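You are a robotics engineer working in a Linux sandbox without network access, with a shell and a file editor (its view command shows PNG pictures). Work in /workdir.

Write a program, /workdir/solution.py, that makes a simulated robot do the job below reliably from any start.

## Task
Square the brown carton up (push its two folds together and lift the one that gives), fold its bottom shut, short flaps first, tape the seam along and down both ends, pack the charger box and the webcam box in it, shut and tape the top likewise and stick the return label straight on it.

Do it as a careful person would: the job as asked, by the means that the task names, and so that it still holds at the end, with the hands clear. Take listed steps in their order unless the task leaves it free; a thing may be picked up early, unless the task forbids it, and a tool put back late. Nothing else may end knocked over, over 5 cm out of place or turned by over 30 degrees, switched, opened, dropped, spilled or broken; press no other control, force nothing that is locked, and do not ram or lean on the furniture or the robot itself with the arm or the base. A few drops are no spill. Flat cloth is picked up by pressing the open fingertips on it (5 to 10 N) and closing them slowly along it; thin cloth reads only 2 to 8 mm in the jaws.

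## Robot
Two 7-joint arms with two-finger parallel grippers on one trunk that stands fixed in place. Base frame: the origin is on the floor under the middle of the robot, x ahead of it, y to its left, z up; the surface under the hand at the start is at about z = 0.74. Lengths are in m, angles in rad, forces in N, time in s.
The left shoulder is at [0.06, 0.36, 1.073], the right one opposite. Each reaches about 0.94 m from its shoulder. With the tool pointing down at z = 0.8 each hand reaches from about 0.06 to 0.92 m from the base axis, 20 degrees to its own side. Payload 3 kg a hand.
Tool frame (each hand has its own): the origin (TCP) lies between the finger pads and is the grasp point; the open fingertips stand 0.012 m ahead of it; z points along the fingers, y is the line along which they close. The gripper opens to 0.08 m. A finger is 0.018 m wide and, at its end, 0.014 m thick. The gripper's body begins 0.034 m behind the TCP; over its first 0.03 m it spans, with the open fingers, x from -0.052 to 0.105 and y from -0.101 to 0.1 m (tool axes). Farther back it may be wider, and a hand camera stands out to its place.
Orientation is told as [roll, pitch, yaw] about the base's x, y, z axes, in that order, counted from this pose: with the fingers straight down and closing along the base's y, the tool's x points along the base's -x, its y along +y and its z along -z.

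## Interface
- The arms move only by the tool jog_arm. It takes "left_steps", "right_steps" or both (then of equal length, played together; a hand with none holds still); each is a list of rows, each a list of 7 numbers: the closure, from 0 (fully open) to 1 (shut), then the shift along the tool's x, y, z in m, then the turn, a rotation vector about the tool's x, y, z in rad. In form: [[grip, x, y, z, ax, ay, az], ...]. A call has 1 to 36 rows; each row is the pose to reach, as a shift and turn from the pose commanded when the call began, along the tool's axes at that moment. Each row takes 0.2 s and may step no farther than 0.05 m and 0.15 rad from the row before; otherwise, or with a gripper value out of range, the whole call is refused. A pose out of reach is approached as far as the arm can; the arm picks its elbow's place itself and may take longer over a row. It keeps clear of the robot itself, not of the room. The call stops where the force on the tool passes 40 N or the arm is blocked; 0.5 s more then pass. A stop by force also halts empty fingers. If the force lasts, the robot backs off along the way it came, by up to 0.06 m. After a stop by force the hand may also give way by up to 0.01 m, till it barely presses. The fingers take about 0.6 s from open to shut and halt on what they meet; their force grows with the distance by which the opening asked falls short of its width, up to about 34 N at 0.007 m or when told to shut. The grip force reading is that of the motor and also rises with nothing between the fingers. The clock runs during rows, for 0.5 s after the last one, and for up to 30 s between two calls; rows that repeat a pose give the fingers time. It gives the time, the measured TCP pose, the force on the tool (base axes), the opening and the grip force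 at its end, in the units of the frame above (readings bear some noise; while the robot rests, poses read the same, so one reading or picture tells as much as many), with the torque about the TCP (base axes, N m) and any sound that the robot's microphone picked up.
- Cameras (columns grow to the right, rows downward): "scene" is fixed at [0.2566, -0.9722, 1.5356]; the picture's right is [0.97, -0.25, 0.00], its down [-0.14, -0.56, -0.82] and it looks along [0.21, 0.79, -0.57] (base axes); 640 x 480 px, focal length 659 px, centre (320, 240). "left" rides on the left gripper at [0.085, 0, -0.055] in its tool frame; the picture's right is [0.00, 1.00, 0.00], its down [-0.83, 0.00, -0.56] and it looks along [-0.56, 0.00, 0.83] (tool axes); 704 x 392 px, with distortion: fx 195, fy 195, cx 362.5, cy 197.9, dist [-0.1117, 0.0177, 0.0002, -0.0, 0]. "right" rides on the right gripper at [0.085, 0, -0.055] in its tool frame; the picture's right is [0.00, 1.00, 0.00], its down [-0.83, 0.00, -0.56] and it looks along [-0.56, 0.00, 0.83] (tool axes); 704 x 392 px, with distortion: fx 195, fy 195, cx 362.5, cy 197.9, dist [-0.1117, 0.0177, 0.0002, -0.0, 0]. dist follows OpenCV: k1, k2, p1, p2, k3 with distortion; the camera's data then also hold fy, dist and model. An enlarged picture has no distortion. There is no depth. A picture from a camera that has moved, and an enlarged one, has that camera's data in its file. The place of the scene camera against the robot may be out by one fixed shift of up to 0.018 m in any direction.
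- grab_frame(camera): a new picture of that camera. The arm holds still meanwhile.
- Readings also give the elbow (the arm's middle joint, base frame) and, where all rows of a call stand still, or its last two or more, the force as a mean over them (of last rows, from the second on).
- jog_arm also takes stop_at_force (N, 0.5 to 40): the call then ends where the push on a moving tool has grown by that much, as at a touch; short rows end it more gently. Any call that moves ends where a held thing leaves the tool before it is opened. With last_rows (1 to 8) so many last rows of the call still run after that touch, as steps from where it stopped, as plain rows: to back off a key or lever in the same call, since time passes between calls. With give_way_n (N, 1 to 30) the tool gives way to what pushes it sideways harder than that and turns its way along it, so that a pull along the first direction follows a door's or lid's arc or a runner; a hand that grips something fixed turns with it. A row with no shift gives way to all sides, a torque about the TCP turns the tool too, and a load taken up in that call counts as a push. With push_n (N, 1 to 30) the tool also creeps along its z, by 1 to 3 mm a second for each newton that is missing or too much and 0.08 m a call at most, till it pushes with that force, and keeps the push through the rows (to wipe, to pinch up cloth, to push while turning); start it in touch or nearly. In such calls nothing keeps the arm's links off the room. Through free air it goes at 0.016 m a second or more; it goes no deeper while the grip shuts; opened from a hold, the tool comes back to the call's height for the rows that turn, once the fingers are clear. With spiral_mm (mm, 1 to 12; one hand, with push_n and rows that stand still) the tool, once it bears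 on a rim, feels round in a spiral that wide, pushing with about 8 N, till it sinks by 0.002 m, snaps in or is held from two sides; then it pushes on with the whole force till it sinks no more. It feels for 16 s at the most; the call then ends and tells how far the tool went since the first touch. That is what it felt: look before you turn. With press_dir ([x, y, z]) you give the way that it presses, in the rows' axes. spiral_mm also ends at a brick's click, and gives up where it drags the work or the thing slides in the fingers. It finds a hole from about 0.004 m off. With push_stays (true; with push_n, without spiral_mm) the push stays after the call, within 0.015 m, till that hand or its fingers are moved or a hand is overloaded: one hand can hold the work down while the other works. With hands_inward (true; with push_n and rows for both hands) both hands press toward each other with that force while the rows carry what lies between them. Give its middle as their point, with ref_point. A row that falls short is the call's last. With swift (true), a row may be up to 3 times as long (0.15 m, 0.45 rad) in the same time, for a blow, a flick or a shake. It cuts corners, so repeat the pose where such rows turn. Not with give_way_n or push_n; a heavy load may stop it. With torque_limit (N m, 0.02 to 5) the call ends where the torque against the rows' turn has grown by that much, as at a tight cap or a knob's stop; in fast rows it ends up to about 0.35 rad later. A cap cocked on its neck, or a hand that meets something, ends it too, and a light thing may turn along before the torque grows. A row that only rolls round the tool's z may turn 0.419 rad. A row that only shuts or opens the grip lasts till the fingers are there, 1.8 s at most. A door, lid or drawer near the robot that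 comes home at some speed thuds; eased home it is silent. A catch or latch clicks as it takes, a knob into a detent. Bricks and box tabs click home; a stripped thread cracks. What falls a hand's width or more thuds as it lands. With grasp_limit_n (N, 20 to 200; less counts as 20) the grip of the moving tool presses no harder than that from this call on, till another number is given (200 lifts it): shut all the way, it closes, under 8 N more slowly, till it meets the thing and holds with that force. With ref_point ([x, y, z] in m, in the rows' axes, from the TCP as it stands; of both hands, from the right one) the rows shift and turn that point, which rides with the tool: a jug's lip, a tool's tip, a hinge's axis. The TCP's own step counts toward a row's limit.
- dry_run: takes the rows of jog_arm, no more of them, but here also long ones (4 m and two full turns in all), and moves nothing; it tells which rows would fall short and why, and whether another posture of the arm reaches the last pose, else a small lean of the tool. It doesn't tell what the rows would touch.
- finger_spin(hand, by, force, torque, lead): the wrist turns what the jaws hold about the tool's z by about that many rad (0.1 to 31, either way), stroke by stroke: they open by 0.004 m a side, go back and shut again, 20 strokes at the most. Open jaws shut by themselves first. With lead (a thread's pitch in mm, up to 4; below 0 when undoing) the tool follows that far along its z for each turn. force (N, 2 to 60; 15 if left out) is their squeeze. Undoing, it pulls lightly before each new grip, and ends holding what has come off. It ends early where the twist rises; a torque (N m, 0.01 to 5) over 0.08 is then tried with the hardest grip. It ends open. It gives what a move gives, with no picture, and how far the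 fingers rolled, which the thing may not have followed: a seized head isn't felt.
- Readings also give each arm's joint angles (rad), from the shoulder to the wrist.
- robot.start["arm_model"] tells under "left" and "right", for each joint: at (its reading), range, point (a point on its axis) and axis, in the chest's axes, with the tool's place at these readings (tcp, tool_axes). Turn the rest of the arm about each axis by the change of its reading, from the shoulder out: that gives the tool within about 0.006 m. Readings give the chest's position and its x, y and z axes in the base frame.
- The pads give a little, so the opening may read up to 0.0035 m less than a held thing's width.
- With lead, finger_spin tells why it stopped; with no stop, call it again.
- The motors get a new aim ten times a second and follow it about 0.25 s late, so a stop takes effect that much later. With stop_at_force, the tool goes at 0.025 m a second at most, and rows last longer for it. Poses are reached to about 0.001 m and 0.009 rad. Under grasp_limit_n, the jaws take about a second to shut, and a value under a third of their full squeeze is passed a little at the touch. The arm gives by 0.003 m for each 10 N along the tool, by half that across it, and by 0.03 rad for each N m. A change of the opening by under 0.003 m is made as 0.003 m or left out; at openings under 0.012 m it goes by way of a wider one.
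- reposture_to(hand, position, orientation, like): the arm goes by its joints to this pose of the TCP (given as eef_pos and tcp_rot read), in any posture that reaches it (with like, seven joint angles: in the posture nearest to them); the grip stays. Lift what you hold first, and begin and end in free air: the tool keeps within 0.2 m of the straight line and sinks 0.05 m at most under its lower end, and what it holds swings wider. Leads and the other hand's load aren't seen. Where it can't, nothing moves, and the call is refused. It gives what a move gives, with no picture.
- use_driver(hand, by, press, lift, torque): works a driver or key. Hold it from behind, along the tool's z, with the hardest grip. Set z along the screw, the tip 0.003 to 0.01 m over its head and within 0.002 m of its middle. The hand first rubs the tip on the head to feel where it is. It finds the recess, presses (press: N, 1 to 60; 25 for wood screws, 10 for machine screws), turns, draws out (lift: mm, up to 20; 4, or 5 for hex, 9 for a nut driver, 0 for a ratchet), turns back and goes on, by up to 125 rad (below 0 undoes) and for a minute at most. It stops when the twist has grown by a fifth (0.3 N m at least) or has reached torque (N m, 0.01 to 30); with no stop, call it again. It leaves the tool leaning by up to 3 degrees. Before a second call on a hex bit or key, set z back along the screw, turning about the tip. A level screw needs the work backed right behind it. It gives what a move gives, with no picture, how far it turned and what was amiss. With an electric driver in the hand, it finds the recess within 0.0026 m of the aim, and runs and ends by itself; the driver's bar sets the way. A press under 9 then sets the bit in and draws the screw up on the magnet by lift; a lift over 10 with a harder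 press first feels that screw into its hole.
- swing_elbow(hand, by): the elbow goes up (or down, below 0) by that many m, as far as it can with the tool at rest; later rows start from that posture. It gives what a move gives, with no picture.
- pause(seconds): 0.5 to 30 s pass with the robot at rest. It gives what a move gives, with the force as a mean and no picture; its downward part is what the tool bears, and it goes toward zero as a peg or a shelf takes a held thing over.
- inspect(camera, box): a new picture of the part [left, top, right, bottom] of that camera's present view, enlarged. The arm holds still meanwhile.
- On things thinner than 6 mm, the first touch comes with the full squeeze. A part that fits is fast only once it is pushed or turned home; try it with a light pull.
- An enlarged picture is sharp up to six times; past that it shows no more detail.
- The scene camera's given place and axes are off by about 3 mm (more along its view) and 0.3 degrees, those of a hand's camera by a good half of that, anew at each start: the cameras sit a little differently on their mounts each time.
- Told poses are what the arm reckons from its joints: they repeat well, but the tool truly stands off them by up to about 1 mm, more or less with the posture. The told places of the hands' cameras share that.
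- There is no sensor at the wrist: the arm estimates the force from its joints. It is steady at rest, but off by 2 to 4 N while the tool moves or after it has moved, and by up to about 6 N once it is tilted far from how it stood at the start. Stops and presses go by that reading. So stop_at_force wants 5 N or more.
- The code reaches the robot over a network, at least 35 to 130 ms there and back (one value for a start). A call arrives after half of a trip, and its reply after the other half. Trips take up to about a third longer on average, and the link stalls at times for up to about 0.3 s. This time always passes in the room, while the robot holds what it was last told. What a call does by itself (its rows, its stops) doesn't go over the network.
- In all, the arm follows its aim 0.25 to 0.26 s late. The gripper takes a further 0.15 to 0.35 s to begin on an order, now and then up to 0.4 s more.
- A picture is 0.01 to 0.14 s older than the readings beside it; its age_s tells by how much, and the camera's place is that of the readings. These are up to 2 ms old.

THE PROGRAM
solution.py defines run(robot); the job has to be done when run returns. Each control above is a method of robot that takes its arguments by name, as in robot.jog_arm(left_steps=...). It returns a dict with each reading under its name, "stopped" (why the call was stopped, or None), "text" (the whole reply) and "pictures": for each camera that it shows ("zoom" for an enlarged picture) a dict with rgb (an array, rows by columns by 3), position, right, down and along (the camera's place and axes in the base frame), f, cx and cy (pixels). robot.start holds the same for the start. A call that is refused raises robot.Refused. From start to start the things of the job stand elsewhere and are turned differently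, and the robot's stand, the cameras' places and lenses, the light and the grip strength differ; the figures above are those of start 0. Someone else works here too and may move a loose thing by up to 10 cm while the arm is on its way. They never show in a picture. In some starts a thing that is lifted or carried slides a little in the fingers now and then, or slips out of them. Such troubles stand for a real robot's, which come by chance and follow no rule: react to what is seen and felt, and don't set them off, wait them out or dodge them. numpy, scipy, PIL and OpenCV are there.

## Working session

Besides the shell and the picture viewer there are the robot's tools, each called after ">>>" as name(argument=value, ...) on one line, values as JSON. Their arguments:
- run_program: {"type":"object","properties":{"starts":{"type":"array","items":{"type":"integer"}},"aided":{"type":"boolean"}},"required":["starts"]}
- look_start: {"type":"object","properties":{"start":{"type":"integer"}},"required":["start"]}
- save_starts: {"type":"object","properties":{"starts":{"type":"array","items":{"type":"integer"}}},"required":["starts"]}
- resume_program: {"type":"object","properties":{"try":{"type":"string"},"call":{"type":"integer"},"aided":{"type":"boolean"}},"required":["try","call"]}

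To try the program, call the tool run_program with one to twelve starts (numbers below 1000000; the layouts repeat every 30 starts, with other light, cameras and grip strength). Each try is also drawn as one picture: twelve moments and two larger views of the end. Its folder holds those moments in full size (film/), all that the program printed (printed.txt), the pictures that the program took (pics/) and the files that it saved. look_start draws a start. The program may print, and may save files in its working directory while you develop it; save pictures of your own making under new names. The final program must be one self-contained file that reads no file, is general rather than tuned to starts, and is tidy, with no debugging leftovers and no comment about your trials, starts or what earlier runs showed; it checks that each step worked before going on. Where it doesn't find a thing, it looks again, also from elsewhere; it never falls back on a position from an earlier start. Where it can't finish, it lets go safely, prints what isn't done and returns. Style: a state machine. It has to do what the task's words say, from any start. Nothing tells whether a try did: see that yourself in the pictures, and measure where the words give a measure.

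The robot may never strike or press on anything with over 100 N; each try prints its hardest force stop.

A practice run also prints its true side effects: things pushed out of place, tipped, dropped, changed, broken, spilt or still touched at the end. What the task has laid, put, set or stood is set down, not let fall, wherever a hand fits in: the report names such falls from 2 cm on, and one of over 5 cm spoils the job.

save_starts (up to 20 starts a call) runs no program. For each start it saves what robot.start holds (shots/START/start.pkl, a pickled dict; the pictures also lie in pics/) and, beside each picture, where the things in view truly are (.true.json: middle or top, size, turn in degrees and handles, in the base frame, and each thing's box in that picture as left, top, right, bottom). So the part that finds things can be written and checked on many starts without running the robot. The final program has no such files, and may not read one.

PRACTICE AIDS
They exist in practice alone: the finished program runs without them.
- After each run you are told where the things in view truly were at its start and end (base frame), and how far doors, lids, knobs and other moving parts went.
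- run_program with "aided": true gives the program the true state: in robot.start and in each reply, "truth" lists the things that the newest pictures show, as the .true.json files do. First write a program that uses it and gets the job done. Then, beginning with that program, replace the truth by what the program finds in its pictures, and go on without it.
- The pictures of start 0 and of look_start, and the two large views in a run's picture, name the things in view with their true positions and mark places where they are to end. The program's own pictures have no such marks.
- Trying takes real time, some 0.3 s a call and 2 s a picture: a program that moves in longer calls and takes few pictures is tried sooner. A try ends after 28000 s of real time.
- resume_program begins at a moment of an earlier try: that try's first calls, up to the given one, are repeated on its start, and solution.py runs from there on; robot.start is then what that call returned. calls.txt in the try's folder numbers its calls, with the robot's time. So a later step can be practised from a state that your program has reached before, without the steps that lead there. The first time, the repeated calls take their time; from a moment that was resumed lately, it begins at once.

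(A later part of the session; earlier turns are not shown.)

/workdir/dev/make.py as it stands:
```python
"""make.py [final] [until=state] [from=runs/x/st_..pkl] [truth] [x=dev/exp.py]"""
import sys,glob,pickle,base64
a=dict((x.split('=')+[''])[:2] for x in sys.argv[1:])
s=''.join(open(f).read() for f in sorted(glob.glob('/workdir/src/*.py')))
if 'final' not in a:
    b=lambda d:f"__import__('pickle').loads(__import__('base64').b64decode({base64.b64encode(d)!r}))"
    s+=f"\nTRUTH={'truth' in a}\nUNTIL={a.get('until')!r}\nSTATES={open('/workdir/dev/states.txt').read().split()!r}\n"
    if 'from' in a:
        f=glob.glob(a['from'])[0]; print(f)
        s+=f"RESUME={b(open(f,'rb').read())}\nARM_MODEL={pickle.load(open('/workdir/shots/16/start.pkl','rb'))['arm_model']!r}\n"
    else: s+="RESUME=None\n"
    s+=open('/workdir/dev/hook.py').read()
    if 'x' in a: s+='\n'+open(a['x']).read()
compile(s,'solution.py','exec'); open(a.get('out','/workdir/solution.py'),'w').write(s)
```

View /tmp/ends.png

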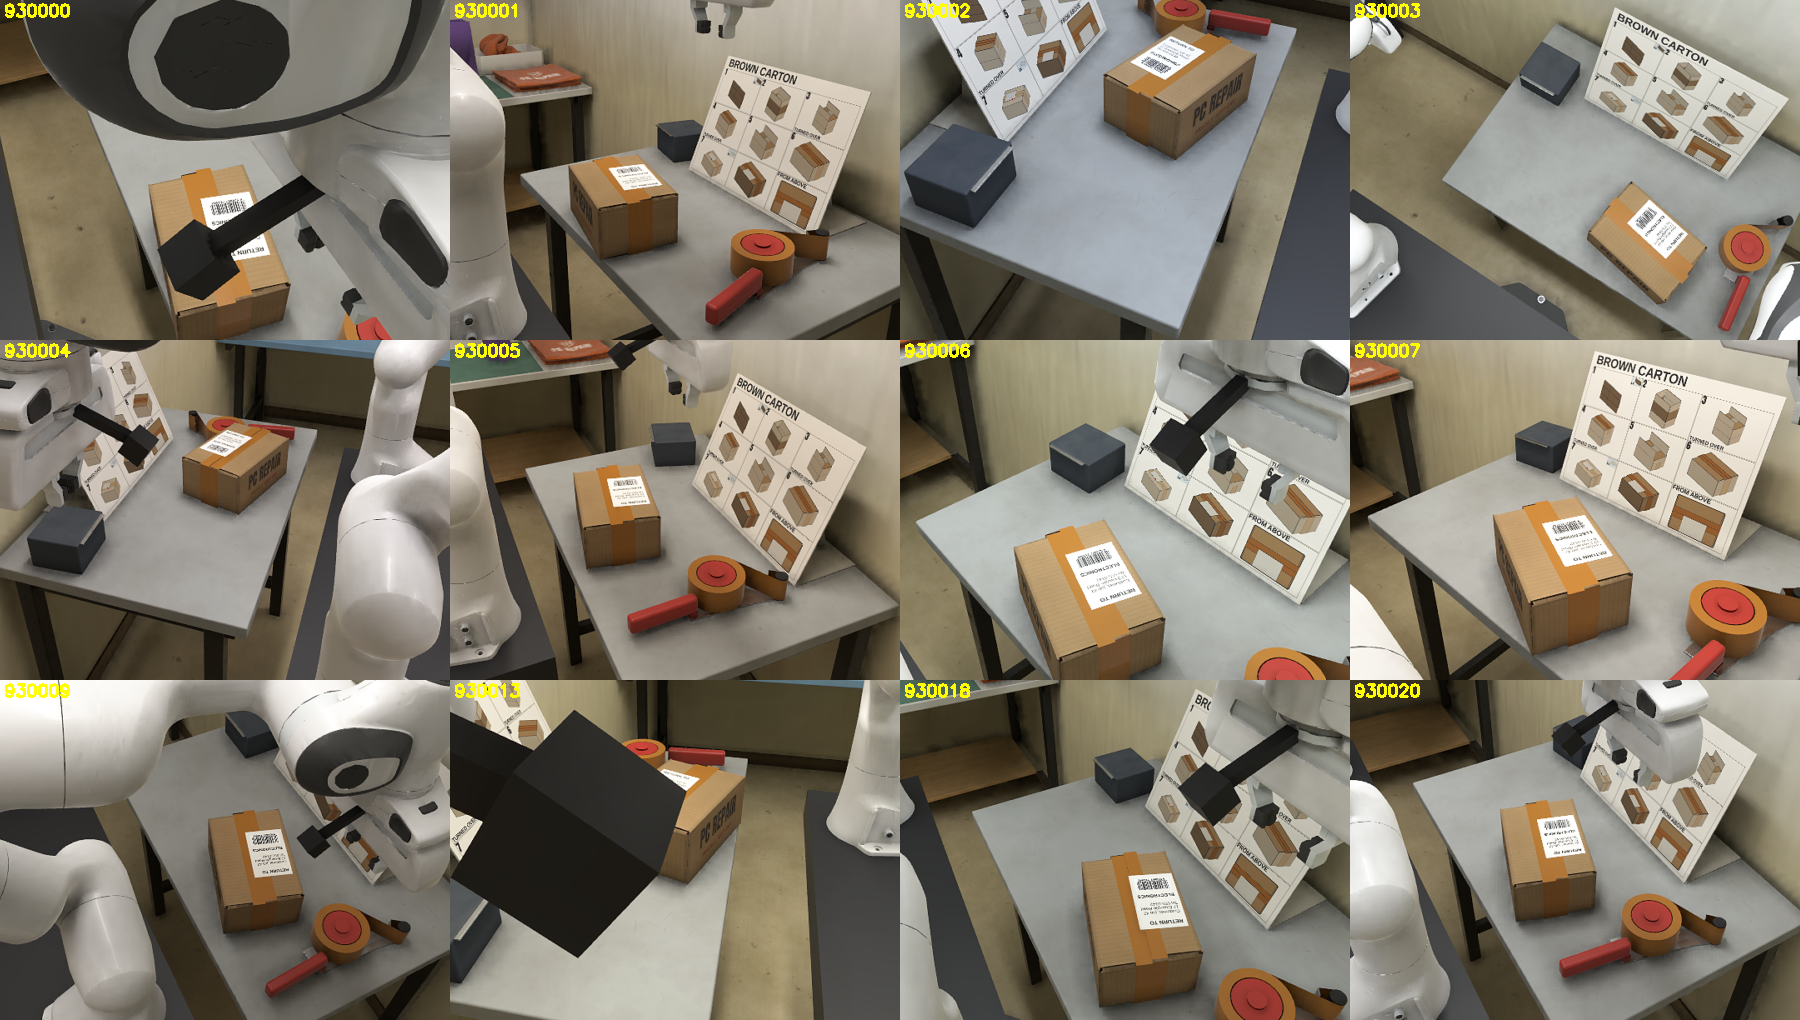

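View /tmp/bottom.png

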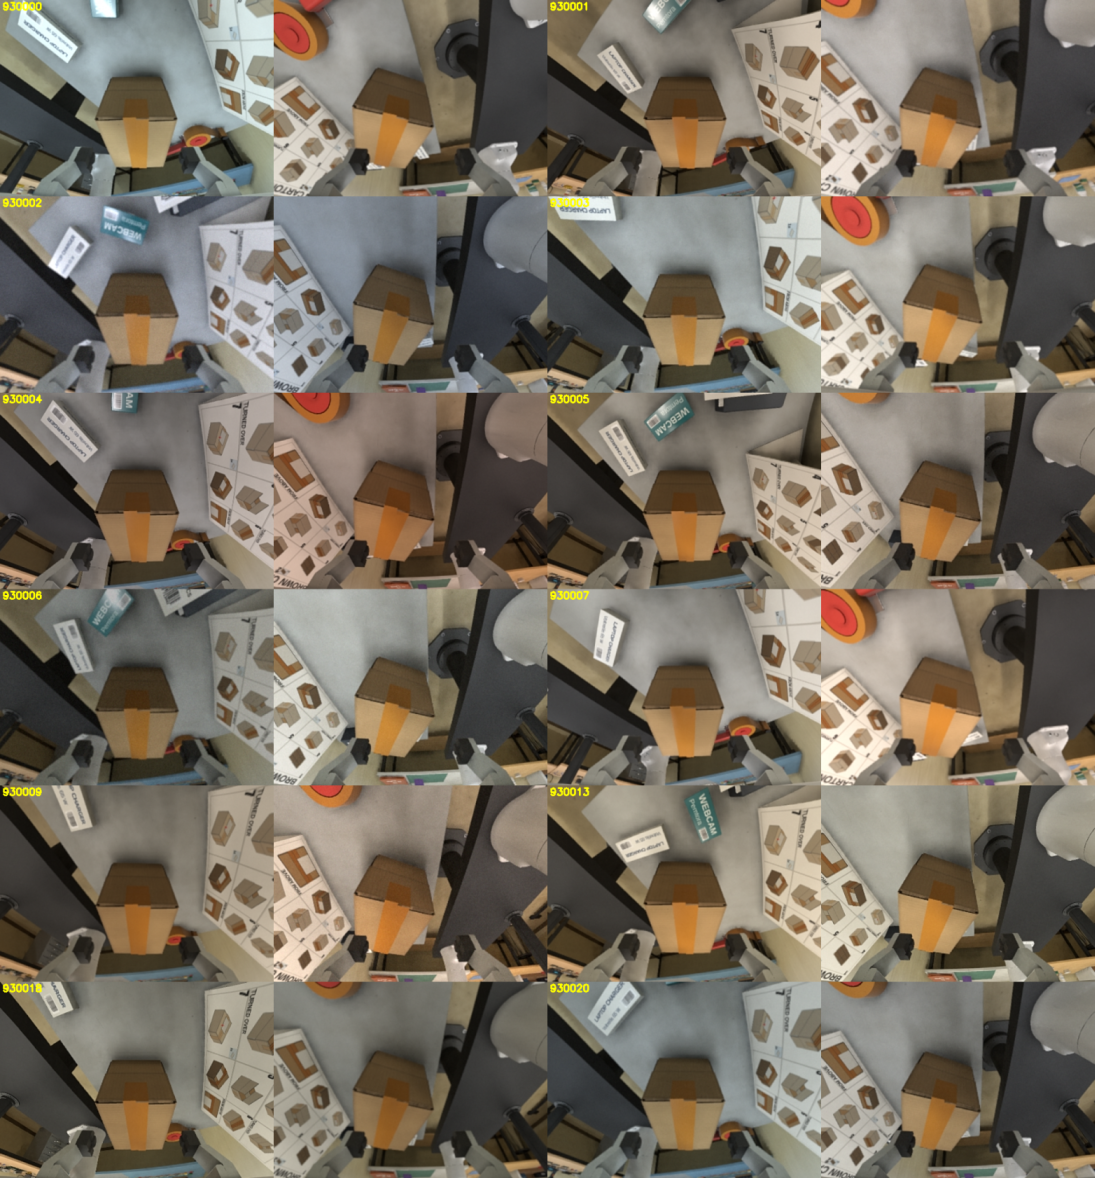

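View /tmp/top.png

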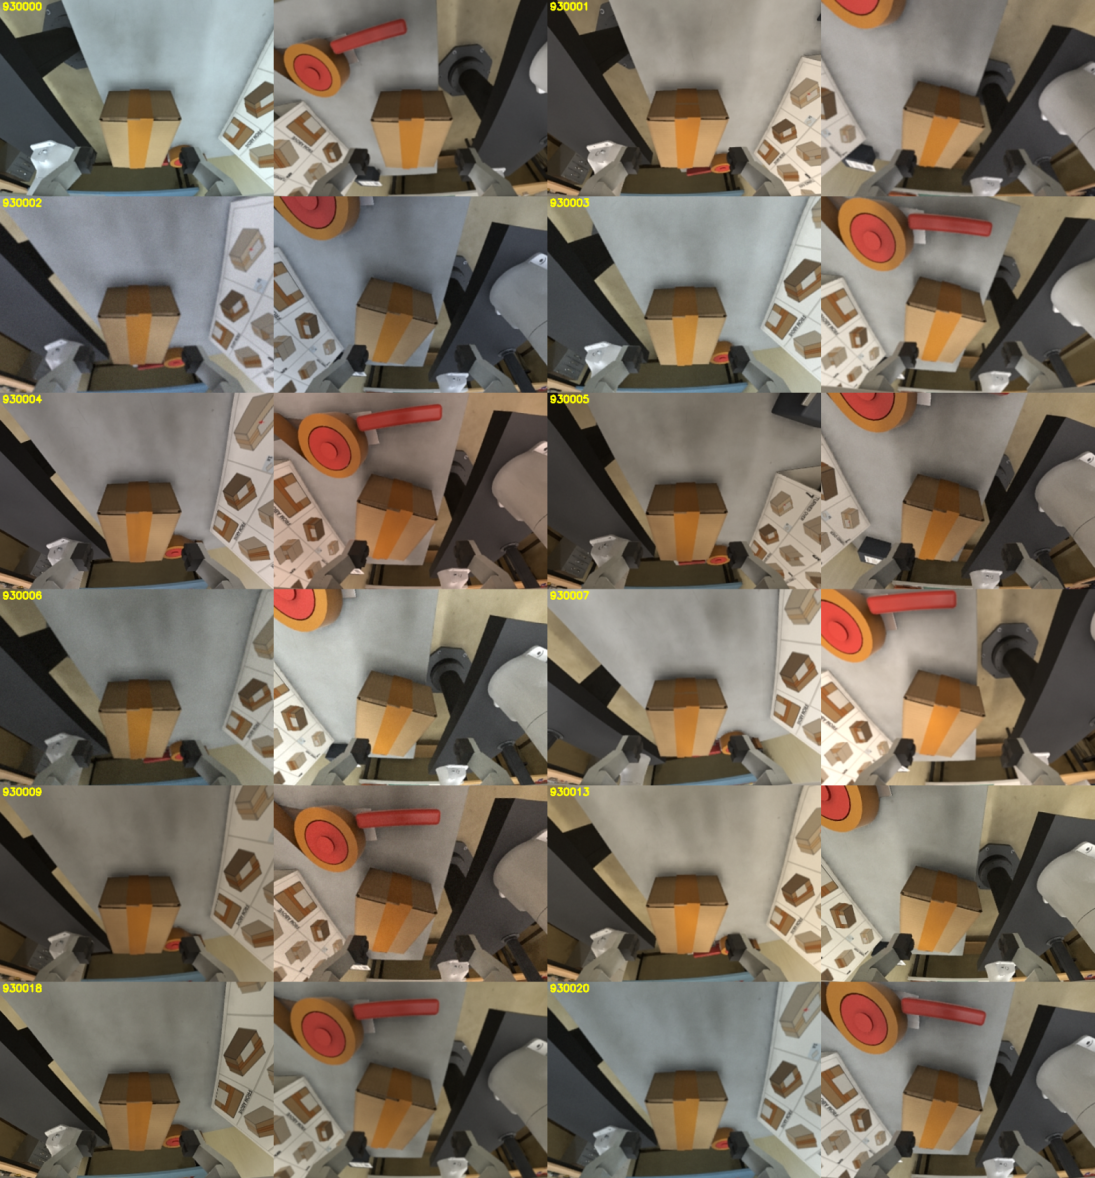

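View /tmp/packed.png

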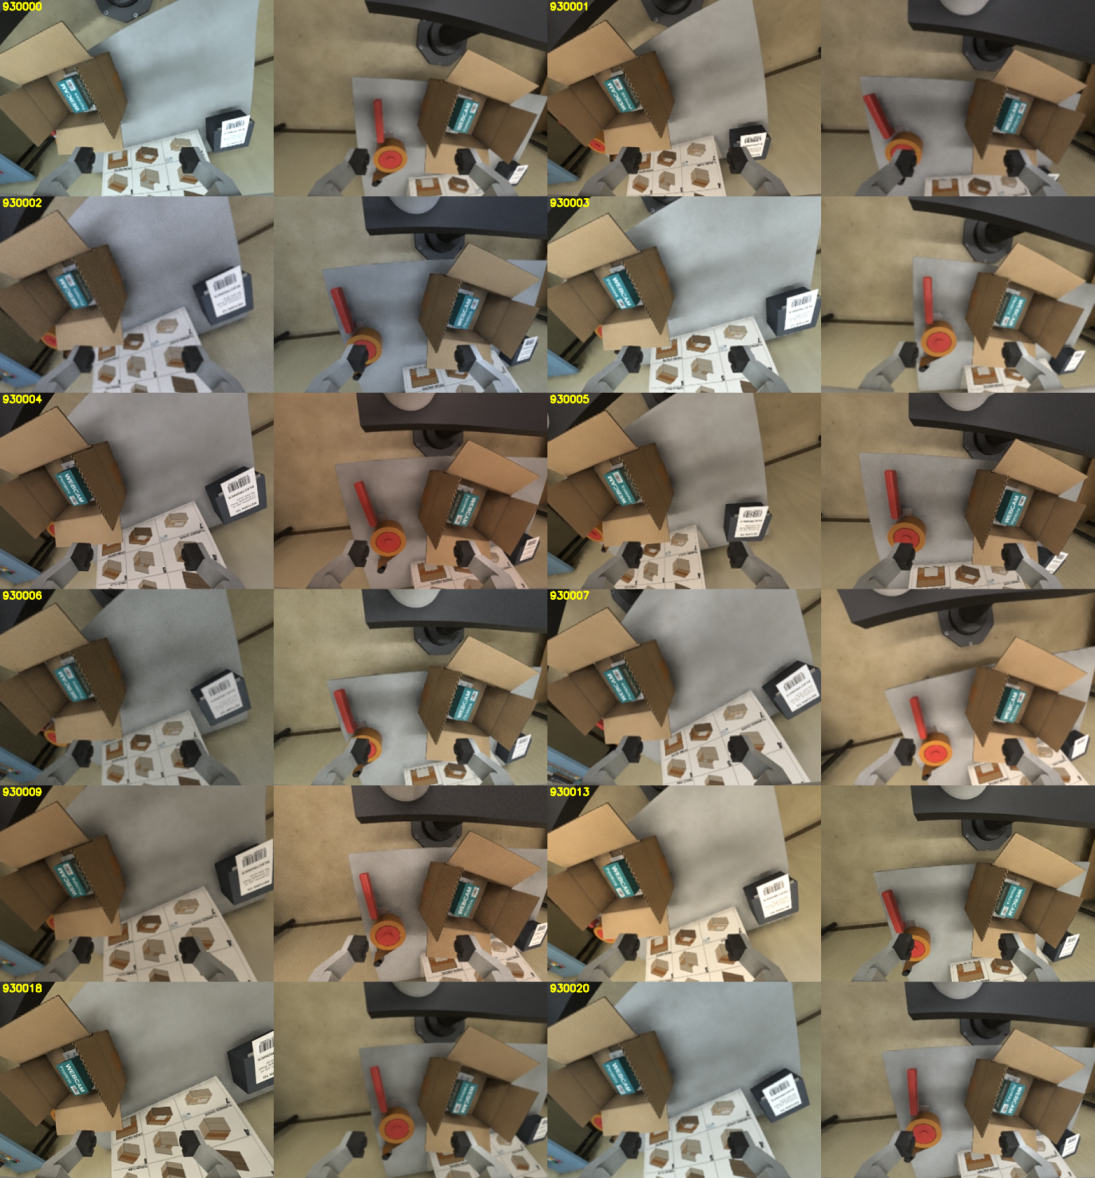

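```bash
cd /workdir; sed -n 708,793p solution.py; sed -n 1288,1407p solution.py; sed -n 1950,2066p solution.py
```

```text
class Rig:
    """The robot with its newest readings and the poses it was last told; moves are given in the base frame."""

    def __init__(self, robot):
        self.robot = robot
        self.readings = dict(robot.start)
        self.aim = {hand: self.pose(hand) for hand in HANDS}
        self.closure = dict.fromkeys(HANDS, 0.0)
        self.sounds = []

    def call(self, control, **arguments):
        reply = getattr(self.robot, control)(**arguments)
        self.readings.update(reply)
        self.sounds += re.findall(r'\w+', str(reply.get('heard') or ''))
        return reply

    def pose(self, hand):
        turn = Rotation.from_euler('xyz', self.readings[hand + '_tcp_rot']).as_matrix()
        return Pose(vec(*self.readings[hand + '_eef_pos']), turn @ DOWN)

    def force(self, hand):
        return vec(*self.readings[hand + '_wrist_force'])

    def width(self, hand):
        return self.readings[hand + '_width']

    @property
    def postures(self):
        return {hand: vec(*self.readings[hand + '_joint angles']) for hand in HANDS}

    def move(self, steps, stride=0.03, turn=0.12, closure=None, **options):
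        """Takes the hands through the steps ({hand: pose}, one or a list). Gives why it was stopped, if it was."""
        steps = [steps] if isinstance(steps, dict) else list(steps)
        if closure is not None:
            self.closure.update(dict.fromkeys(steps[0], closure))
        fine = subdivide([self.aim, *steps], stride, turn)
        while fine:
            count = next((i for i, step in enumerate(fine[:36])
                          if any(self.aim[hand].gap_to(pose)[1] > 1.3 for hand, pose in step.items())), 36)
            batch, fine = fine[:count], fine[count:]
            rows = {hand + '_steps': [self.row(hand, step[hand]) for step in batch] for hand in batch[0]}
            try:
                stopped = self.call('jog_arm', **rows, **options)['stopped']
            except self.robot.Refused as refusal:
                return str(refusal)
            self.aim.update(batch[-1])
            if not stopped and any(pose.gap_to(self.pose(hand))[0] > 0.02 for hand, pose in batch[-1].items()):
                stopped = 'a hand fell short of its aim'
            if stopped:
                self.aim = {hand: self.pose(hand) for hand in HANDS}
                return stopped
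        return None

    def row(self, hand, pose):
        change = self.aim[hand].inverse() @ pose
        return [self.closure[hand], *change.p.tolist(), *Rotation.from_matrix(change.R).as_rotvec().tolist()]

    def go(self, steps, **options):
        """A move that is not meant to be stopped."""
        stopped = self.move(steps, **options)
        if stopped:
            raise Trouble(f'a move was stopped: {stopped}')

    def grip(self, closure, *hands):
        self.go([{hand: self.aim[hand] for hand in hands}] * 3, closure=closure)

    def wait(self, seconds):
        self.call('pause', seconds=seconds)

    def repose(self, hand, pose, like):
        """Goes by the joints to a pose, in the posture nearest to the given one. Tells whether the robot took it on."""
        try:
            stopped = self.call('reposture_to', hand=hand, position=pose.p.tolist(), like=like.tolist(),
                                orientation=Rotation.from_matrix(pose.R @ DOWN).as_euler('xyz').tolist())['stopped']
        except self.robot.Refused:
            return False
        self.aim[hand] = pose
        if stopped:
            self.aim = {hand: self.pose(hand) for hand in HANDS}
            raise Trouble(f'a change of posture was stopped: {stopped}')
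        return True

    def picture(self, camera):
        return self.call('grab_frame', camera=camera)['pictures'][camera]

# ---------------------------------------------------------------- seeing
class TapeStroke:
    """Rolls the gun up one end wall, along the seam and down the other, led by the force and the sound of the tape.

    The tape rips off the roll wherever the roller presses it on, and snaps where the blade cuts it. The roller's
    points are told as (along the carton, over its top, lean of the handle).
    """

    def __init__(self, rig, place, top, grip):
        self.rig, self.place, self.top, self.grip = rig, place, top, grip
        self.first_hold, self.aside, self.last_hold = (place @ pose for pose in holding(top))
        self.point = vec(0.15, 0.1, 0)
        self.free = np.zeros(3)
        self.height = None

    def run(self):
        try:
            self.up_the_first_end()
            self.along_the_seam()
            self.down_the_second_end()
            self.cut()
        finally:
            self.lift_off()

    def roll(self, *way, stride=0.005, turn=0.05):
        """Takes the roller through the points. Gives the force on it and the sounds."""
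        self.rig.sounds.clear()
        self.point = vec(*way[-1])
        self.rig.go([{'right': self.place @ rolling(along, self.top + up, lean) @ self.grip}
                     for along, up, lean in way], stride=stride, turn=turn)
        return self.rig.force('right') @ self.place.R - self.free, list(self.rig.sounds)

    def press(self, point, inward, reach, force):
        """Rolls to a point, and edges on from there till the tape takes or the roller presses with that force.

        Tells whether the tape took.
        """
        for depth in np.arange(0, reach + 0.0005, 0.001):
            push, sounds = self.roll(*[vec(*point) + depth * vec(*inward[1:], 0)] * 2)
            if 'snap' in sounds:
                raise Trouble('the tape has torn')
            if 'rip' in sounds or -push @ inward > force:
                break
        return 'rip' in sounds

    def hold(self, pose):
        """Presses both long flaps down with the left hand."""
        self.rig.go([{'left': pose.shifted(0.08 * Z)}, {'left': pose.shifted(0.05 * Z)}])
        self.rig.go({'left': pose.shifted(-0.0035 * Z)}, stride=0.006)

    def up_the_first_end(self):
        self.hold(self.first_hold)
        self.free, _ = self.roll((0.145, 0, 3), *[(0.138, -TAIL, 3)] * 3, stride=0.02)
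        if not self.press((0.129, -TAIL, 3), -Y, 0.022, 12):
            raise Trouble('the tape does not take on the end wall')
        wall = self.point[0]
        for up in (-0.026, -0.011):
            self.press((self.point[0] - 0.0005, up, 3), -Y, 0.003, 9)
        self.roll(*((self.point[0], up, 3) for up in (0, 0.008, 0.021)), stride=0.004)
        self.roll((0.1, 0.021, -10))
        self.place = self.place @ straight(0, wall - 0.119)

    def along_the_seam(self):
        self.press((0.1, 0.018, -10), -Z, 0.016, 5.5)
        height, misses = self.point[1], 0
        for along in np.arange(0.082, -0.09, -0.0185):
            if 0.03 < along < 0.05:
                self.rig.go([{'left': self.first_hold.shifted(0.04 * Z)}, {'left': self.aside}])
            lean = np.interp(along, (-0.085, 0.063), (38, -10))
            misses += not self.press((along, height - give(lean), lean), -Z, 0.002, 7)
            height = self.point[1] + give(lean) + 0.001 * ((self.rig.force('right') - self.free)[2] > 10)
            if misses > 3:
                raise Trouble('the tape does not take on the seam')
        self.hold(self.last_hold)
        self.roll((-0.108, height - give(48), 48))
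        self.height = height - 0.011

    def down_the_second_end(self):
        level = self.height
        clear = (-0.134, level - 0.01, FAR_LEAN)
        self.roll((-0.117, level + 0.0075, 50), (-0.124, level + 0.003, 50), (-0.134, level - 0.01, 50))
        self.free += self.roll(clear, clear, clear, turn=0.08)[0]
        self.press((-0.13, *clear[1:]), Y, 0.018, 8)
        for depth in (0.025, TAIL - 0.001):
            self.press((self.point[0] + 0.0005, level - depth, FAR_LEAN), Y, 0.003, 9)

    def cut(self):
        """Raises the handle till the blade meets the tape."""
        wall, up, _ = self.point
        self.roll((wall - 0.002, up, FAR_LEAN), (wall - 0.002, up, 50), turn=0.08)
        for step in range(8):
            if 'snap' in self.roll((wall - 0.002 + 0.0008 * step, up, 48 - 2 * step))[1]:
                return
        raise Trouble('the tape was not cut')

    def lift_off(self):
        """Takes the roller off the carton while the left hand still holds it, and then that hand."""
        along, up, lean = self.point
        if abs(along) > END:
            along = math.copysign(0.16, along)
            self.roll((along, up, lean))
        self.roll((along, 0.1, lean), stride=0.02)
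        self.rig.go({'left': self.rig.aim['left'].shifted(0.1 * Z)})


def give(lean):
    """How much lower the roller has to be told to press as hard as at the start: the wrist gives with the lever."""
    return np.interp(lean, (-10, 10, 25, 50), (0, -0.0004, 0.0004, 0.003))


# ---------------------------------------------------------------- the job

GUN_LEEWAY = 0.035
LYING_SHIFT = -0.028
TRIES = 6
STEPS = ('square the carton', 'fold the bottom', 'tape the bottom', *(f'pack the {name}' for name in PARCELS),
         'fold the top', 'tape the top', 'put the tape gun back', 'stick the label')

# Something for the arms to do, by any one of its options, with the carton at a (place, size)
Demand = namedtuple('Demand', 'options closure carton touched gun weight', defaults=[('carton',), False, 1.0])

            raise Trouble('a long flap has sprung back too far')
        self.done.add(f'fold the {self.side}')
        return self.take_gun

    # ------------------------------------------------------------ states: tape

    def grasp_gun(self):
        rig = self.rig
        place, _ = self.hover('tape gun', lambda at: {0: along(at, taking_gun())}, 0.3, ['table'])
        _, near, grip = along(place, taking_gun())
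        rig.go(near)
        rig.go(grip, stride=0.008, stop_at_force=12)
        rig.grip(1, 'right')
        self.load, self.gun_grip = 'tape gun', GUN_GRIP
        if not self.holds('tape gun'):
            raise Trouble('the tape gun was not gripped')
        self.gun_home = self.gun_home or place
        return place

    def lift_gun(self, place):
        """Lifts the gun, and lays it down again if its handle slides down in the fingers and so looks narrower."""
        def seating():
            self.look(['right'], at_gun=True)
            return self.world.share('handle', self.rig.pose('right') @ GUN_GRIP.inverse() @ HANDLE_END)
        over, near, _ = along(place, taking_gun())
        gripped = seating()
        for step in (near, over):
            self.rig.go(step, stride=0.015)
            if seating() < 0.7 * gripped:
                self.rig.move(near, stride=0.005, stop_at_force=10)
                self.release_gun(place)
                raise Trouble('the tape gun slid in the fingers')

    def release_gun(self, place):
        over, near, grip = along(place, taking_gun(self.gun_grip))
        self.rig.move(grip, stride=0.005, stop_at_force=10)
        self.rig.grip(0.3, 'right')
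        self.load, self.gun_grip, self.world.places['tape gun'] = None, GUN_GRIP, place
        self.rig.go([near, over])

    def beside_home(self, by):
        """The gun's own place, moved that far toward the table's right edge if there is room."""
        table = self.world.places['table']
        return self.gun_home.shifted(-np.clip((table.inverse() @ self.gun_home.p)[1] + 0.355, 0, by) * table.R[:, 1])

    def take_gun(self):
        taped = f'tape the {self.side}' in self.done
        if not self.holds('tape gun'):
            if not taped and not self.can_tape():
                return self.bring_back
            self.lift_gun(self.grasp_gun())
        return self.put_gun_back if taped else self.check_grip

    def bring_back(self):
        """Moves the carton, its flaps folded, from where it has strayed to a place where it can be taped."""
        ways = shifting(self.top)
        self.choose_work_place()
        self.turn(ways, self.merit(self.turning(ways, (self.world.places['carton'], self.work_place))), self.work_place)
        self.look_round((self.work_place, self.world.shapes['carton']))
        if not self.can_tape():
            raise Trouble('the carton has not reached the work place')
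        return self.take_gun

    def check_grip(self):
        """Measures how the gun sits in the fingers and, with the same camera, where the seam is."""
        self.fallback = self.take_gun
        options = showing_options(self.world.places['carton'], self.top)
        self.shape_hands(0, gun=True)
        _, over_carton = options[self.approach(options, self.scene())]
        self.rig.grip(0, 'left')
        self.look(['left'], at_gun=True)
        self.world.classify()
        slip, share = locate_held_gun(self.world.views['left'], self.rig.pose('right') @ GUN_GRIP.inverse())
        if share < 0.35:
            self.fallback = self.put_gun_back
            raise Trouble('the tape gun does not sit in the fingers as it should')
        self.gun_grip = slip.inverse() @ GUN_GRIP
        self.rig.go(over_carton)
        self.look()
        self.find('carton')
        if not self.can_tape():
            self.fallback = self.put_gun_back
            raise Trouble('the carton cannot be taped where it stands')
        return self.tape

    def tape(self):
        rig, top, place = self.rig, self.top, self.world.places['carton']
        self.fallback = self.take_gun
        self.shape_hands(0.35, gun=True)
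        self.approach({0: along(place, taping(top, self.gun_grip))}, self.scene('carton'))
        rig.grip(0.35, 'left')
        self.look()
        far, angle = self.find('carton').gap_to(place)
        if far > 0.02 or angle > 0.08:
            raise Trouble('the carton has been moved')
        stroke = TapeStroke(rig, place, top, self.gun_grip)
        stroke.run()
        self.world.expect_carton(stroke.place, standing(self.upright, TAPED, TAPED))
        self.done.add(f'tape the {self.side}')
        return self.put_gun_back

    def put_gun_back(self):
        self.fallback = self.take_gun
        self.shape_hands(0.35, gun=True)
        leeways = (0, GUN_LEEWAY / 2, GUN_LEEWAY) if self.upright else (GUN_LEEWAY, 0)
        options = {by: along(self.beside_home(by), taking_gun(self.gun_grip)) for by in leeways}
        leeway = self.approach(options, self.scene('table', 'tape gun'), 0.25)
        self.rig.go(options[leeway][1])
        self.release_gun(self.beside_home(leeway))
        self.look(['right'])
        far, angle = self.find('tape gun').gap_to(self.gun_home)
        if far > 0.047 or angle > 0.35:
            raise Trouble('the tape gun does not lie in its place')
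        if f'tape the {self.side}' not in self.done:
            return self.take_gun
        if self.upright:
            self.done.add('put the tape gun back')
```

```bash
cd /workdir; python dev/make.py; md5sum solution.py; grep -n "rig.move(\|self.move(" dev/final_v1.py
```

```text
7f935153b1bf35019b64d19ae557a21b  solution.py
767:        stopped = self.move(steps, **options)
1474:            rig.move(raised(rig.aim, -0.12), stride=0.005, stop_at_force=8)
1476:            rig.move([dict(rig.aim)] * 3, closure=0.4)
1477:            rig.move({hand: rig.aim[hand].shifted(side * apart) for hand, side in HANDS.items()}, stride=0.005)
1482:                rig.move([{hand: rig.aim[hand]}] * 3, closure=0.3)
1483:        rig.move({hand: pose.shifted(np.clip(TABLE_Z + 0.5 - pose.p[2], 0, 0.14) * Z)
1583:                return not self.rig.move([{hand: arm.pose(posture)} for posture in way[index - 3:]])
1820:            rig.move(down, stride=0.005, stop_at_force=15)
1943:        if rig.move(steps[2:-5], stride=0.008, stop_at_force=20):
1979:                self.rig.move(near, stride=0.005, stop_at_force=10)
1985:        self.rig.move(grip, stride=0.005, stop_at_force=10)
2133:        rig.move(leave, stride=0.004, stop_at_force=12)
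2155:        self.rig.move(take, stride=0.005, stop_at_force=7)
2170:        rig.move(steps[3:], stride=0.006)
2189:        rig.move(press, stride=0.002, stop_at_force=15)
2198:                rig.move(along(place, smoothing(across, where)), stride=0.004, turn=0.05)
```

>>> run_program(starts=[930018,930009,930006,930017])

```text
start 930018: the program ran to its end; ended at 1188 s after 638 calls; force stops 0; side effects: none; picture: runs/103_start930018/film.png
truly, at the start (base frame, m): brown carton middle [0.42, -0.055, 0.742], turned -90.0 degrees; charger box middle [0.329, 0.205, 0.758], turned -96.0 degrees; brown carton inside top [0.375, -0.055, 0.818], turned -90.0 degrees; webcam box middle [0.437, 0.236, 0.76], turned -172.0 degrees; return label middle [0.6, 0.185, 0.815], turned -90.0 degrees; carton leaflet middle [0.709, -0.13, 0.882], turned -90.0 degrees; brown carton back top flap middle [0.509, -0.205, 0.751], turned to 0.0 degrees (shut 90.0, open 0.0); label feeder middle [0.626, 0.185, 0.777], turned -90.0 degrees; brown carton right top flap middle [0.505, -0.24, 0.744], turned to -0.0 degrees (shut 90.0, open 0.0); brown carton front top flap middle [0.509, -0.055, 0.742], turned to 0.0 degrees (shut 90.0, open 0.0); brown carton left top flap middle [0.505, -0.02, 0.748], turned to 0.0 degrees (shut 90.0, open 0.0); brown carton back wall middle [0.42, -0.205, 0.751], turned to 178.0 degrees (shut 90.0, open 0.0); brown carton right wall middle [0.42, -0.24, 0.744], turned to 2.0 degrees (shut 90.0, open 0.0); brown carton left wall middle [0.42, -0.02, 0.748], turned to 2.0 degrees (shut 90.0, open 0.0); red tape gun middle [0.454, -0.426, 0.769], turned 2.0 degrees; brown carton back bottom flap middle [0.331, -0.205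, 0.751], turned to 0.0 degrees (shut 90.0, open 0.0)
truly, at the end (base frame, m): brown carton middle [0.47, -0.27, 0.792], turned -109.0 degrees; return label middle [0.425, -0.258, 0.845], turned 161.0 degrees; brown carton right top flap middle [0.371, -0.317, 0.837], turned to 92.8 degrees (shut 90.0, open 0.0); brown carton front top flap middle [0.434, -0.257, 0.843], turned to 89.7 degrees (shut 90.0, open 0.0); brown carton right wall middle [0.36, -0.353, 0.792], turned to 87.5 degrees (shut 90.0, open 0.0); brown carton back top flap middle [0.359, -0.238, 0.843], turned to 89.8 degrees (shut 90.0, open 0.0); red tape gun middle [0.454, -0.462, 0.769], turned 4.0 degrees; brown carton left top flap middle [0.422, -0.178, 0.839], turned to 89.7 degrees (shut 90.0, open 0.0)
truly, parts that move: brown carton back top flap turns from 90 (shut) to 0 (open) degrees: 0 at the start, -87.8 to 90.3 on the way, 89.8 at the end; brown carton right top flap turns from 90 (shut) to 0 (open) degrees: -0 at the start, -0.4 to 153.1 on the way, 92.8 at the end; brown carton front top flap turns from 90 (shut) to 0 (open) degrees: 0 at the start, -87.9 to 90.3 on the way, 89.7 at the end; brown carton left top flap turns from 90 (shut) to 0 (open) degrees: 0 at the start, -0.6 to 147.5 on the way, 89.7 at the end; brown carton back wall turns from 90 (shut) to 0 (open) degrees: 178 at the start, 46.6 to 178 on the way, 92.5 at the end; brown carton right wall turns from 90 (shut) to 0 (open) degrees: 2 at the start, 2 to 133.4 on the way, 87.5 at the end; brown carton left wall turns from 90 (shut) to 0 (open) degrees: 2 at the start, 2 to 133.4 on the way, 87.5 at the end; brown carton back bottom flap turns from 90 (shut) to 0 (open) degrees: 0 at the start, -2.6 to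 90.5 on the way, 90 at the end
Done.
end 638 check_label 703s

start 930009: the program ran to its end; ended at 1317 s after 714 calls; force stops 0; side effects: none; picture: runs/103_start930009/film.png
truly, at the start (base frame, m): brown carton middle [0.444, -0.065, 0.742], turned -96.0 degrees; charger box middle [0.355, 0.162, 0.758], turned -101.0 degrees; brown carton inside top [0.4, -0.06, 0.818], turned -96.0 degrees; webcam box middle [0.478, 0.191, 0.76], turned 60.0 degrees; return label middle [0.6, 0.185, 0.815], turned -90.0 degrees; carton leaflet middle [0.709, -0.13, 0.882], turned -90.0 degrees; brown carton back top flap middle [0.516, -0.224, 0.751], turned to 0.0 degrees (shut 90.0, open 0.0); brown carton front top flap middle [0.532, -0.075, 0.742], turned to 0.0 degrees (shut 90.0, open 0.0); brown carton left top flap middle [0.532, -0.039, 0.748], turned to 0.0 degrees (shut 90.0, open 0.0); brown carton right top flap middle [0.509, -0.258, 0.744], turned to -0.0 degrees (shut 90.0, open 0.0); brown carton back wall middle [0.428, -0.214, 0.751], turned to 178.0 degrees (shut 90.0, open 0.0); brown carton left wall middle [0.448, -0.03, 0.748], turned to 2.0 degrees (shut 90.0, open 0.0); brown carton right wall middle [0.424, -0.249, 0.744], turned to 2.0 degrees (shut 90.0, open 0.0); label feeder middle [0.626, 0.185, 0.777], turned -90.0 degrees; brown carton back bottom flap middle [0.34, -0.205, 0.751], turned to 0.0 degrees (shut 90.0, open 0.0); brown carton front bottom flap middle [0.356, -0.056, 0.742], turned to 0.0 degrees (shut 90.0, open 0.0)
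truly, at the end (base frame, m): brown carton middle [0.448, -0.08, 0.792], turned -100.0 degrees; return label middle [0.4, -0.076, 0.845], turned 170.0 degrees; red tape gun middle [0.452, -0.426, 0.769], turned 4.0 degrees
truly, parts that move: brown carton back top flap turns from 90 (shut) to 0 (open) degrees: 0 at the start, -88.4 to 90.4 on the way, 90.2 at the end; brown carton front top flap turns from 90 (shut) to 0 (open) degrees: 0 at the start, -87.2 to 90.3 on the way, 90.3 at the end; brown carton left top flap turns from 90 (shut) to 0 (open) degrees: 0 at the start, 0 to 147.3 on the way, 90 at the end; brown carton right top flap turns from 90 (shut) to 0 (open) degrees: -0 at the start, -0.1 to 156.5 on the way, 95 at the end; brown carton back wall turns from 90 (shut) to 0 (open) degrees: 178 at the start, 46.4 to 178 on the way, 92.5 at the end; brown carton left wall turns from 90 (shut) to 0 (open) degrees: 2 at the start, 2 to 133.6 on the way, 87.5 at the end; brown carton right wall turns from 90 (shut) to 0 (open) degrees: 2 at the start, 2 to 133.6 on the way, 87.5 at the end; brown carton back bottom flap turns from 90 (shut) to 0 (open) degrees: 0 at the start, -1.9 to 90.5 on the way, 90 at the end
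398 STOP stopped in row 1 (left hand): the held thing left the tool; the comman
stow_box: a move was stopped: stopped in row 1 (left hand): the held thing left the tool; the commanded pose is now the measured one
@ 398 check_box: the charger box is not in the carton
@ 408 Done.
end 714 check_label 770s

start 930006: the program ran to its end; ended at 1177 s after 634 calls; force stops 0; side effects: none; picture: runs/103_start930006/film.png
truly, at the start (base frame, m): brown carton middle [0.538, -0.118, 0.742], turned -93.0 degrees; charger box middle [0.36, 0.057, 0.758], turned 71.0 degrees; brown carton inside top [0.493, -0.116, 0.818], turned -93.0 degrees; webcam box middle [0.482, 0.083, 0.76], turned 21.0 degrees; return label middle [0.626, 0.072, 0.815], turned -85.0 degrees; label feeder middle [0.652, 0.075, 0.777], turned -85.0 degrees; carton leaflet middle [0.757, -0.227, 0.882], turned -89.0 degrees; brown carton back wall middle [0.531, -0.268, 0.751], turned to 178.0 degrees (shut 90.0, open 0.0); brown carton back top flap middle [0.62, -0.272, 0.751], turned to 0.0 degrees (shut 90.0, open 0.0); brown carton right wall middle [0.529, -0.303, 0.744], turned to 2.0 degrees (shut 90.0, open 0.0); brown carton right top flap middle [0.614, -0.307, 0.744], turned to -0.0 degrees (shut 90.0, open 0.0); brown carton back bottom flap middle [0.442, -0.264, 0.751], turned to 0.0 degrees (shut 90.0, open 0.0); brown carton right bottom flap middle [0.444, -0.299, 0.744], turned to -0.0 degrees (shut 90.0, open 0.0); brown carton front top flap middle [0.626, -0.122, 0.742], turned to 0.0 degrees (shut 90.0, open 0.0); brown carton left wall middle [0.539, -0.083, 0.748], turned to 2.0 degrees (shut 90.0, open 0.0); brown carton left top flap middle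 [0.624, -0.087, 0.748], turned to 0.0 degrees (shut 90.0, open 0.0)
truly, at the end (base frame, m): brown carton middle [0.473, -0.261, 0.792], turned -108.0 degrees; return label middle [0.427, -0.248, 0.845], turned 162.0 degrees; brown carton right top flap middle [0.375, -0.311, 0.838], turned to 91.8 degrees (shut 90.0, open 0.0); brown carton front top flap middle [0.437, -0.249, 0.843], turned to 90.3 degrees (shut 90.0, open 0.0); brown carton right wall middle [0.365, -0.347, 0.792], turned to 87.5 degrees (shut 90.0, open 0.0); brown carton back top flap middle [0.361, -0.232, 0.843], turned to 90.2 degrees (shut 90.0, open 0.0); red tape gun middle [0.475, -0.527, 0.769], turned 2.0 degrees; brown carton left top flap middle [0.423, -0.171, 0.839], turned to 90.0 degrees (shut 90.0, open 0.0)
truly, parts that move: brown carton back wall turns from 90 (shut) to 0 (open) degrees: 178 at the start, 45.6 to 178 on the way, 92.5 at the end; brown carton back top flap turns from 90 (shut) to 0 (open) degrees: 0 at the start, -88.2 to 90.3 on the way, 90.2 at the end; brown carton right wall turns from 90 (shut) to 0 (open) degrees: 2 at the start, 2 to 134.4 on the way, 87.5 at the end; brown carton right top flap turns from 90 (shut) to 0 (open) degrees: -0 at the start, -0.5 to 151.5 on the way, 91.8 at the end; brown carton back bottom flap turns from 90 (shut) to 0 (open) degrees: 0 at the start, -2.4 to 90.5 on the way, 90 at the end; brown carton right bottom flap turns from 90 (shut) to 0 (open) degrees: -0 at the start, -0.1 to 158.4 on the way, 93.1 at the end; brown carton front top flap turns from 90 (shut) to 0 (open) degrees: 0 at the start, -88 to 90.3 on the way, 90.3 at the end; brown carton left wall turns from 90 (shut) to 0 (open) degrees: 2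 at the start, 2 to 134.4 on the way, 87.5 at the end
Done.
end 634 check_label 675s

start 930017: the program ran to its end; ended at 1243 s after 700 calls; force stops 0; side effects: none; picture: runs/103_start930017/film.png
truly, at the start (base frame, m): brown carton middle [0.385, -0.066, 0.742], turned -89.0 degrees; charger box middle [0.392, 0.166, 0.758], turned -79.0 degrees; brown carton inside top [0.341, -0.067, 0.818], turned -89.0 degrees; webcam box middle [0.482, 0.139, 0.76], turned 79.0 degrees; return label middle [0.624, 0.162, 0.815], turned -78.0 degrees; carton leaflet middle [0.71, -0.134, 0.882], turned -91.0 degrees; brown carton back top flap middle [0.477, -0.214, 0.751], turned to 0.0 degrees (shut 90.0, open 0.0); brown carton front top flap middle [0.474, -0.064, 0.742], turned to 0.0 degrees (shut 90.0, open 0.0); brown carton left top flap middle [0.47, -0.029, 0.748], turned to 0.0 degrees (shut 90.0, open 0.0); brown carton back wall middle [0.388, -0.216, 0.751], turned to 178.0 degrees (shut 90.0, open 0.0); brown carton left wall middle [0.385, -0.031, 0.748], turned to 2.0 degrees (shut 90.0, open 0.0); label feeder middle [0.649, 0.168, 0.777], turned -78.0 degrees; brown carton back bottom flap middle [0.3, -0.217, 0.751], turned to 0.0 degrees (shut 90.0, open 0.0); brown carton front bottom flap middle [0.297, -0.067, 0.742], turned to 0.0 degrees (shut 90.0, open 0.0); brown carton left bottom flap middle [0.3, -0.032, 0.748], turned to 0.0 degrees (shut 90.0, open 0.0); red tape gun middle [0.43, -0.41, 0.769], turned 4.0 degrees
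truly, at the end (base frame, m): brown carton middle [0.471, -0.186, 0.792], turned -99.0 degrees; return label middle [0.423, -0.184, 0.845], turned 171.0 degrees; brown carton right top flap middle [0.382, -0.249, 0.837], turned to 93.4 degrees (shut 90.0, open 0.0); red tape gun middle [0.432, -0.408, 0.769], turned 6.0 degrees; brown carton right wall middle [0.377, -0.287, 0.792], turned to 87.5 degrees (shut 90.0, open 0.0); brown carton front top flap middle [0.433, -0.18, 0.843], turned to 90.3 degrees (shut 90.0, open 0.0); brown carton back top flap middle [0.356, -0.173, 0.843], turned to 90.1 degrees (shut 90.0, open 0.0)
truly, parts that move: brown carton back top flap turns from 90 (shut) to 0 (open) degrees: 0 at the start, -87.6 to 90.3 on the way, 90.1 at the end; brown carton front top flap turns from 90 (shut) to 0 (open) degrees: 0 at the start, -87.6 to 90.3 on the way, 90.3 at the end; brown carton left top flap turns from 90 (shut) to 0 (open) degrees: 0 at the start, -0.9 to 145.3 on the way, 90 at the end; brown carton back wall turns from 90 (shut) to 0 (open) degrees: 178 at the start, 45.5 to 178 on the way, 92.5 at the end; brown carton left wall turns from 90 (shut) to 0 (open) degrees: 2 at the start, 2 to 134.5 on the way, 87.5 at the end; brown carton back bottom flap turns from 90 (shut) to 0 (open) degrees: 0 at the start, -1.5 to 90.5 on the way, 90 at the end; brown carton front bottom flap turns from 90 (shut) to 0 (open) degrees: 0 at the start, 0 to 90.3 on the way, 90 at the end; brown carton left bottom flap turns from 90 (shut) to 0 (open) degrees: 0 at the start, -0.1 to 146.4 on the way, 89.7 at the end
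390 STOP stopped in row 3 (left hand): the held thing left the tool; the comman
take_box: a move was stopped: stopped in row 3 (left hand): the held thing left the tool; the commanded pose is now the measured one
@ 390 check_box: the charger box is not in the carton
@ 400 Done.
end 700 check_label 738s
```

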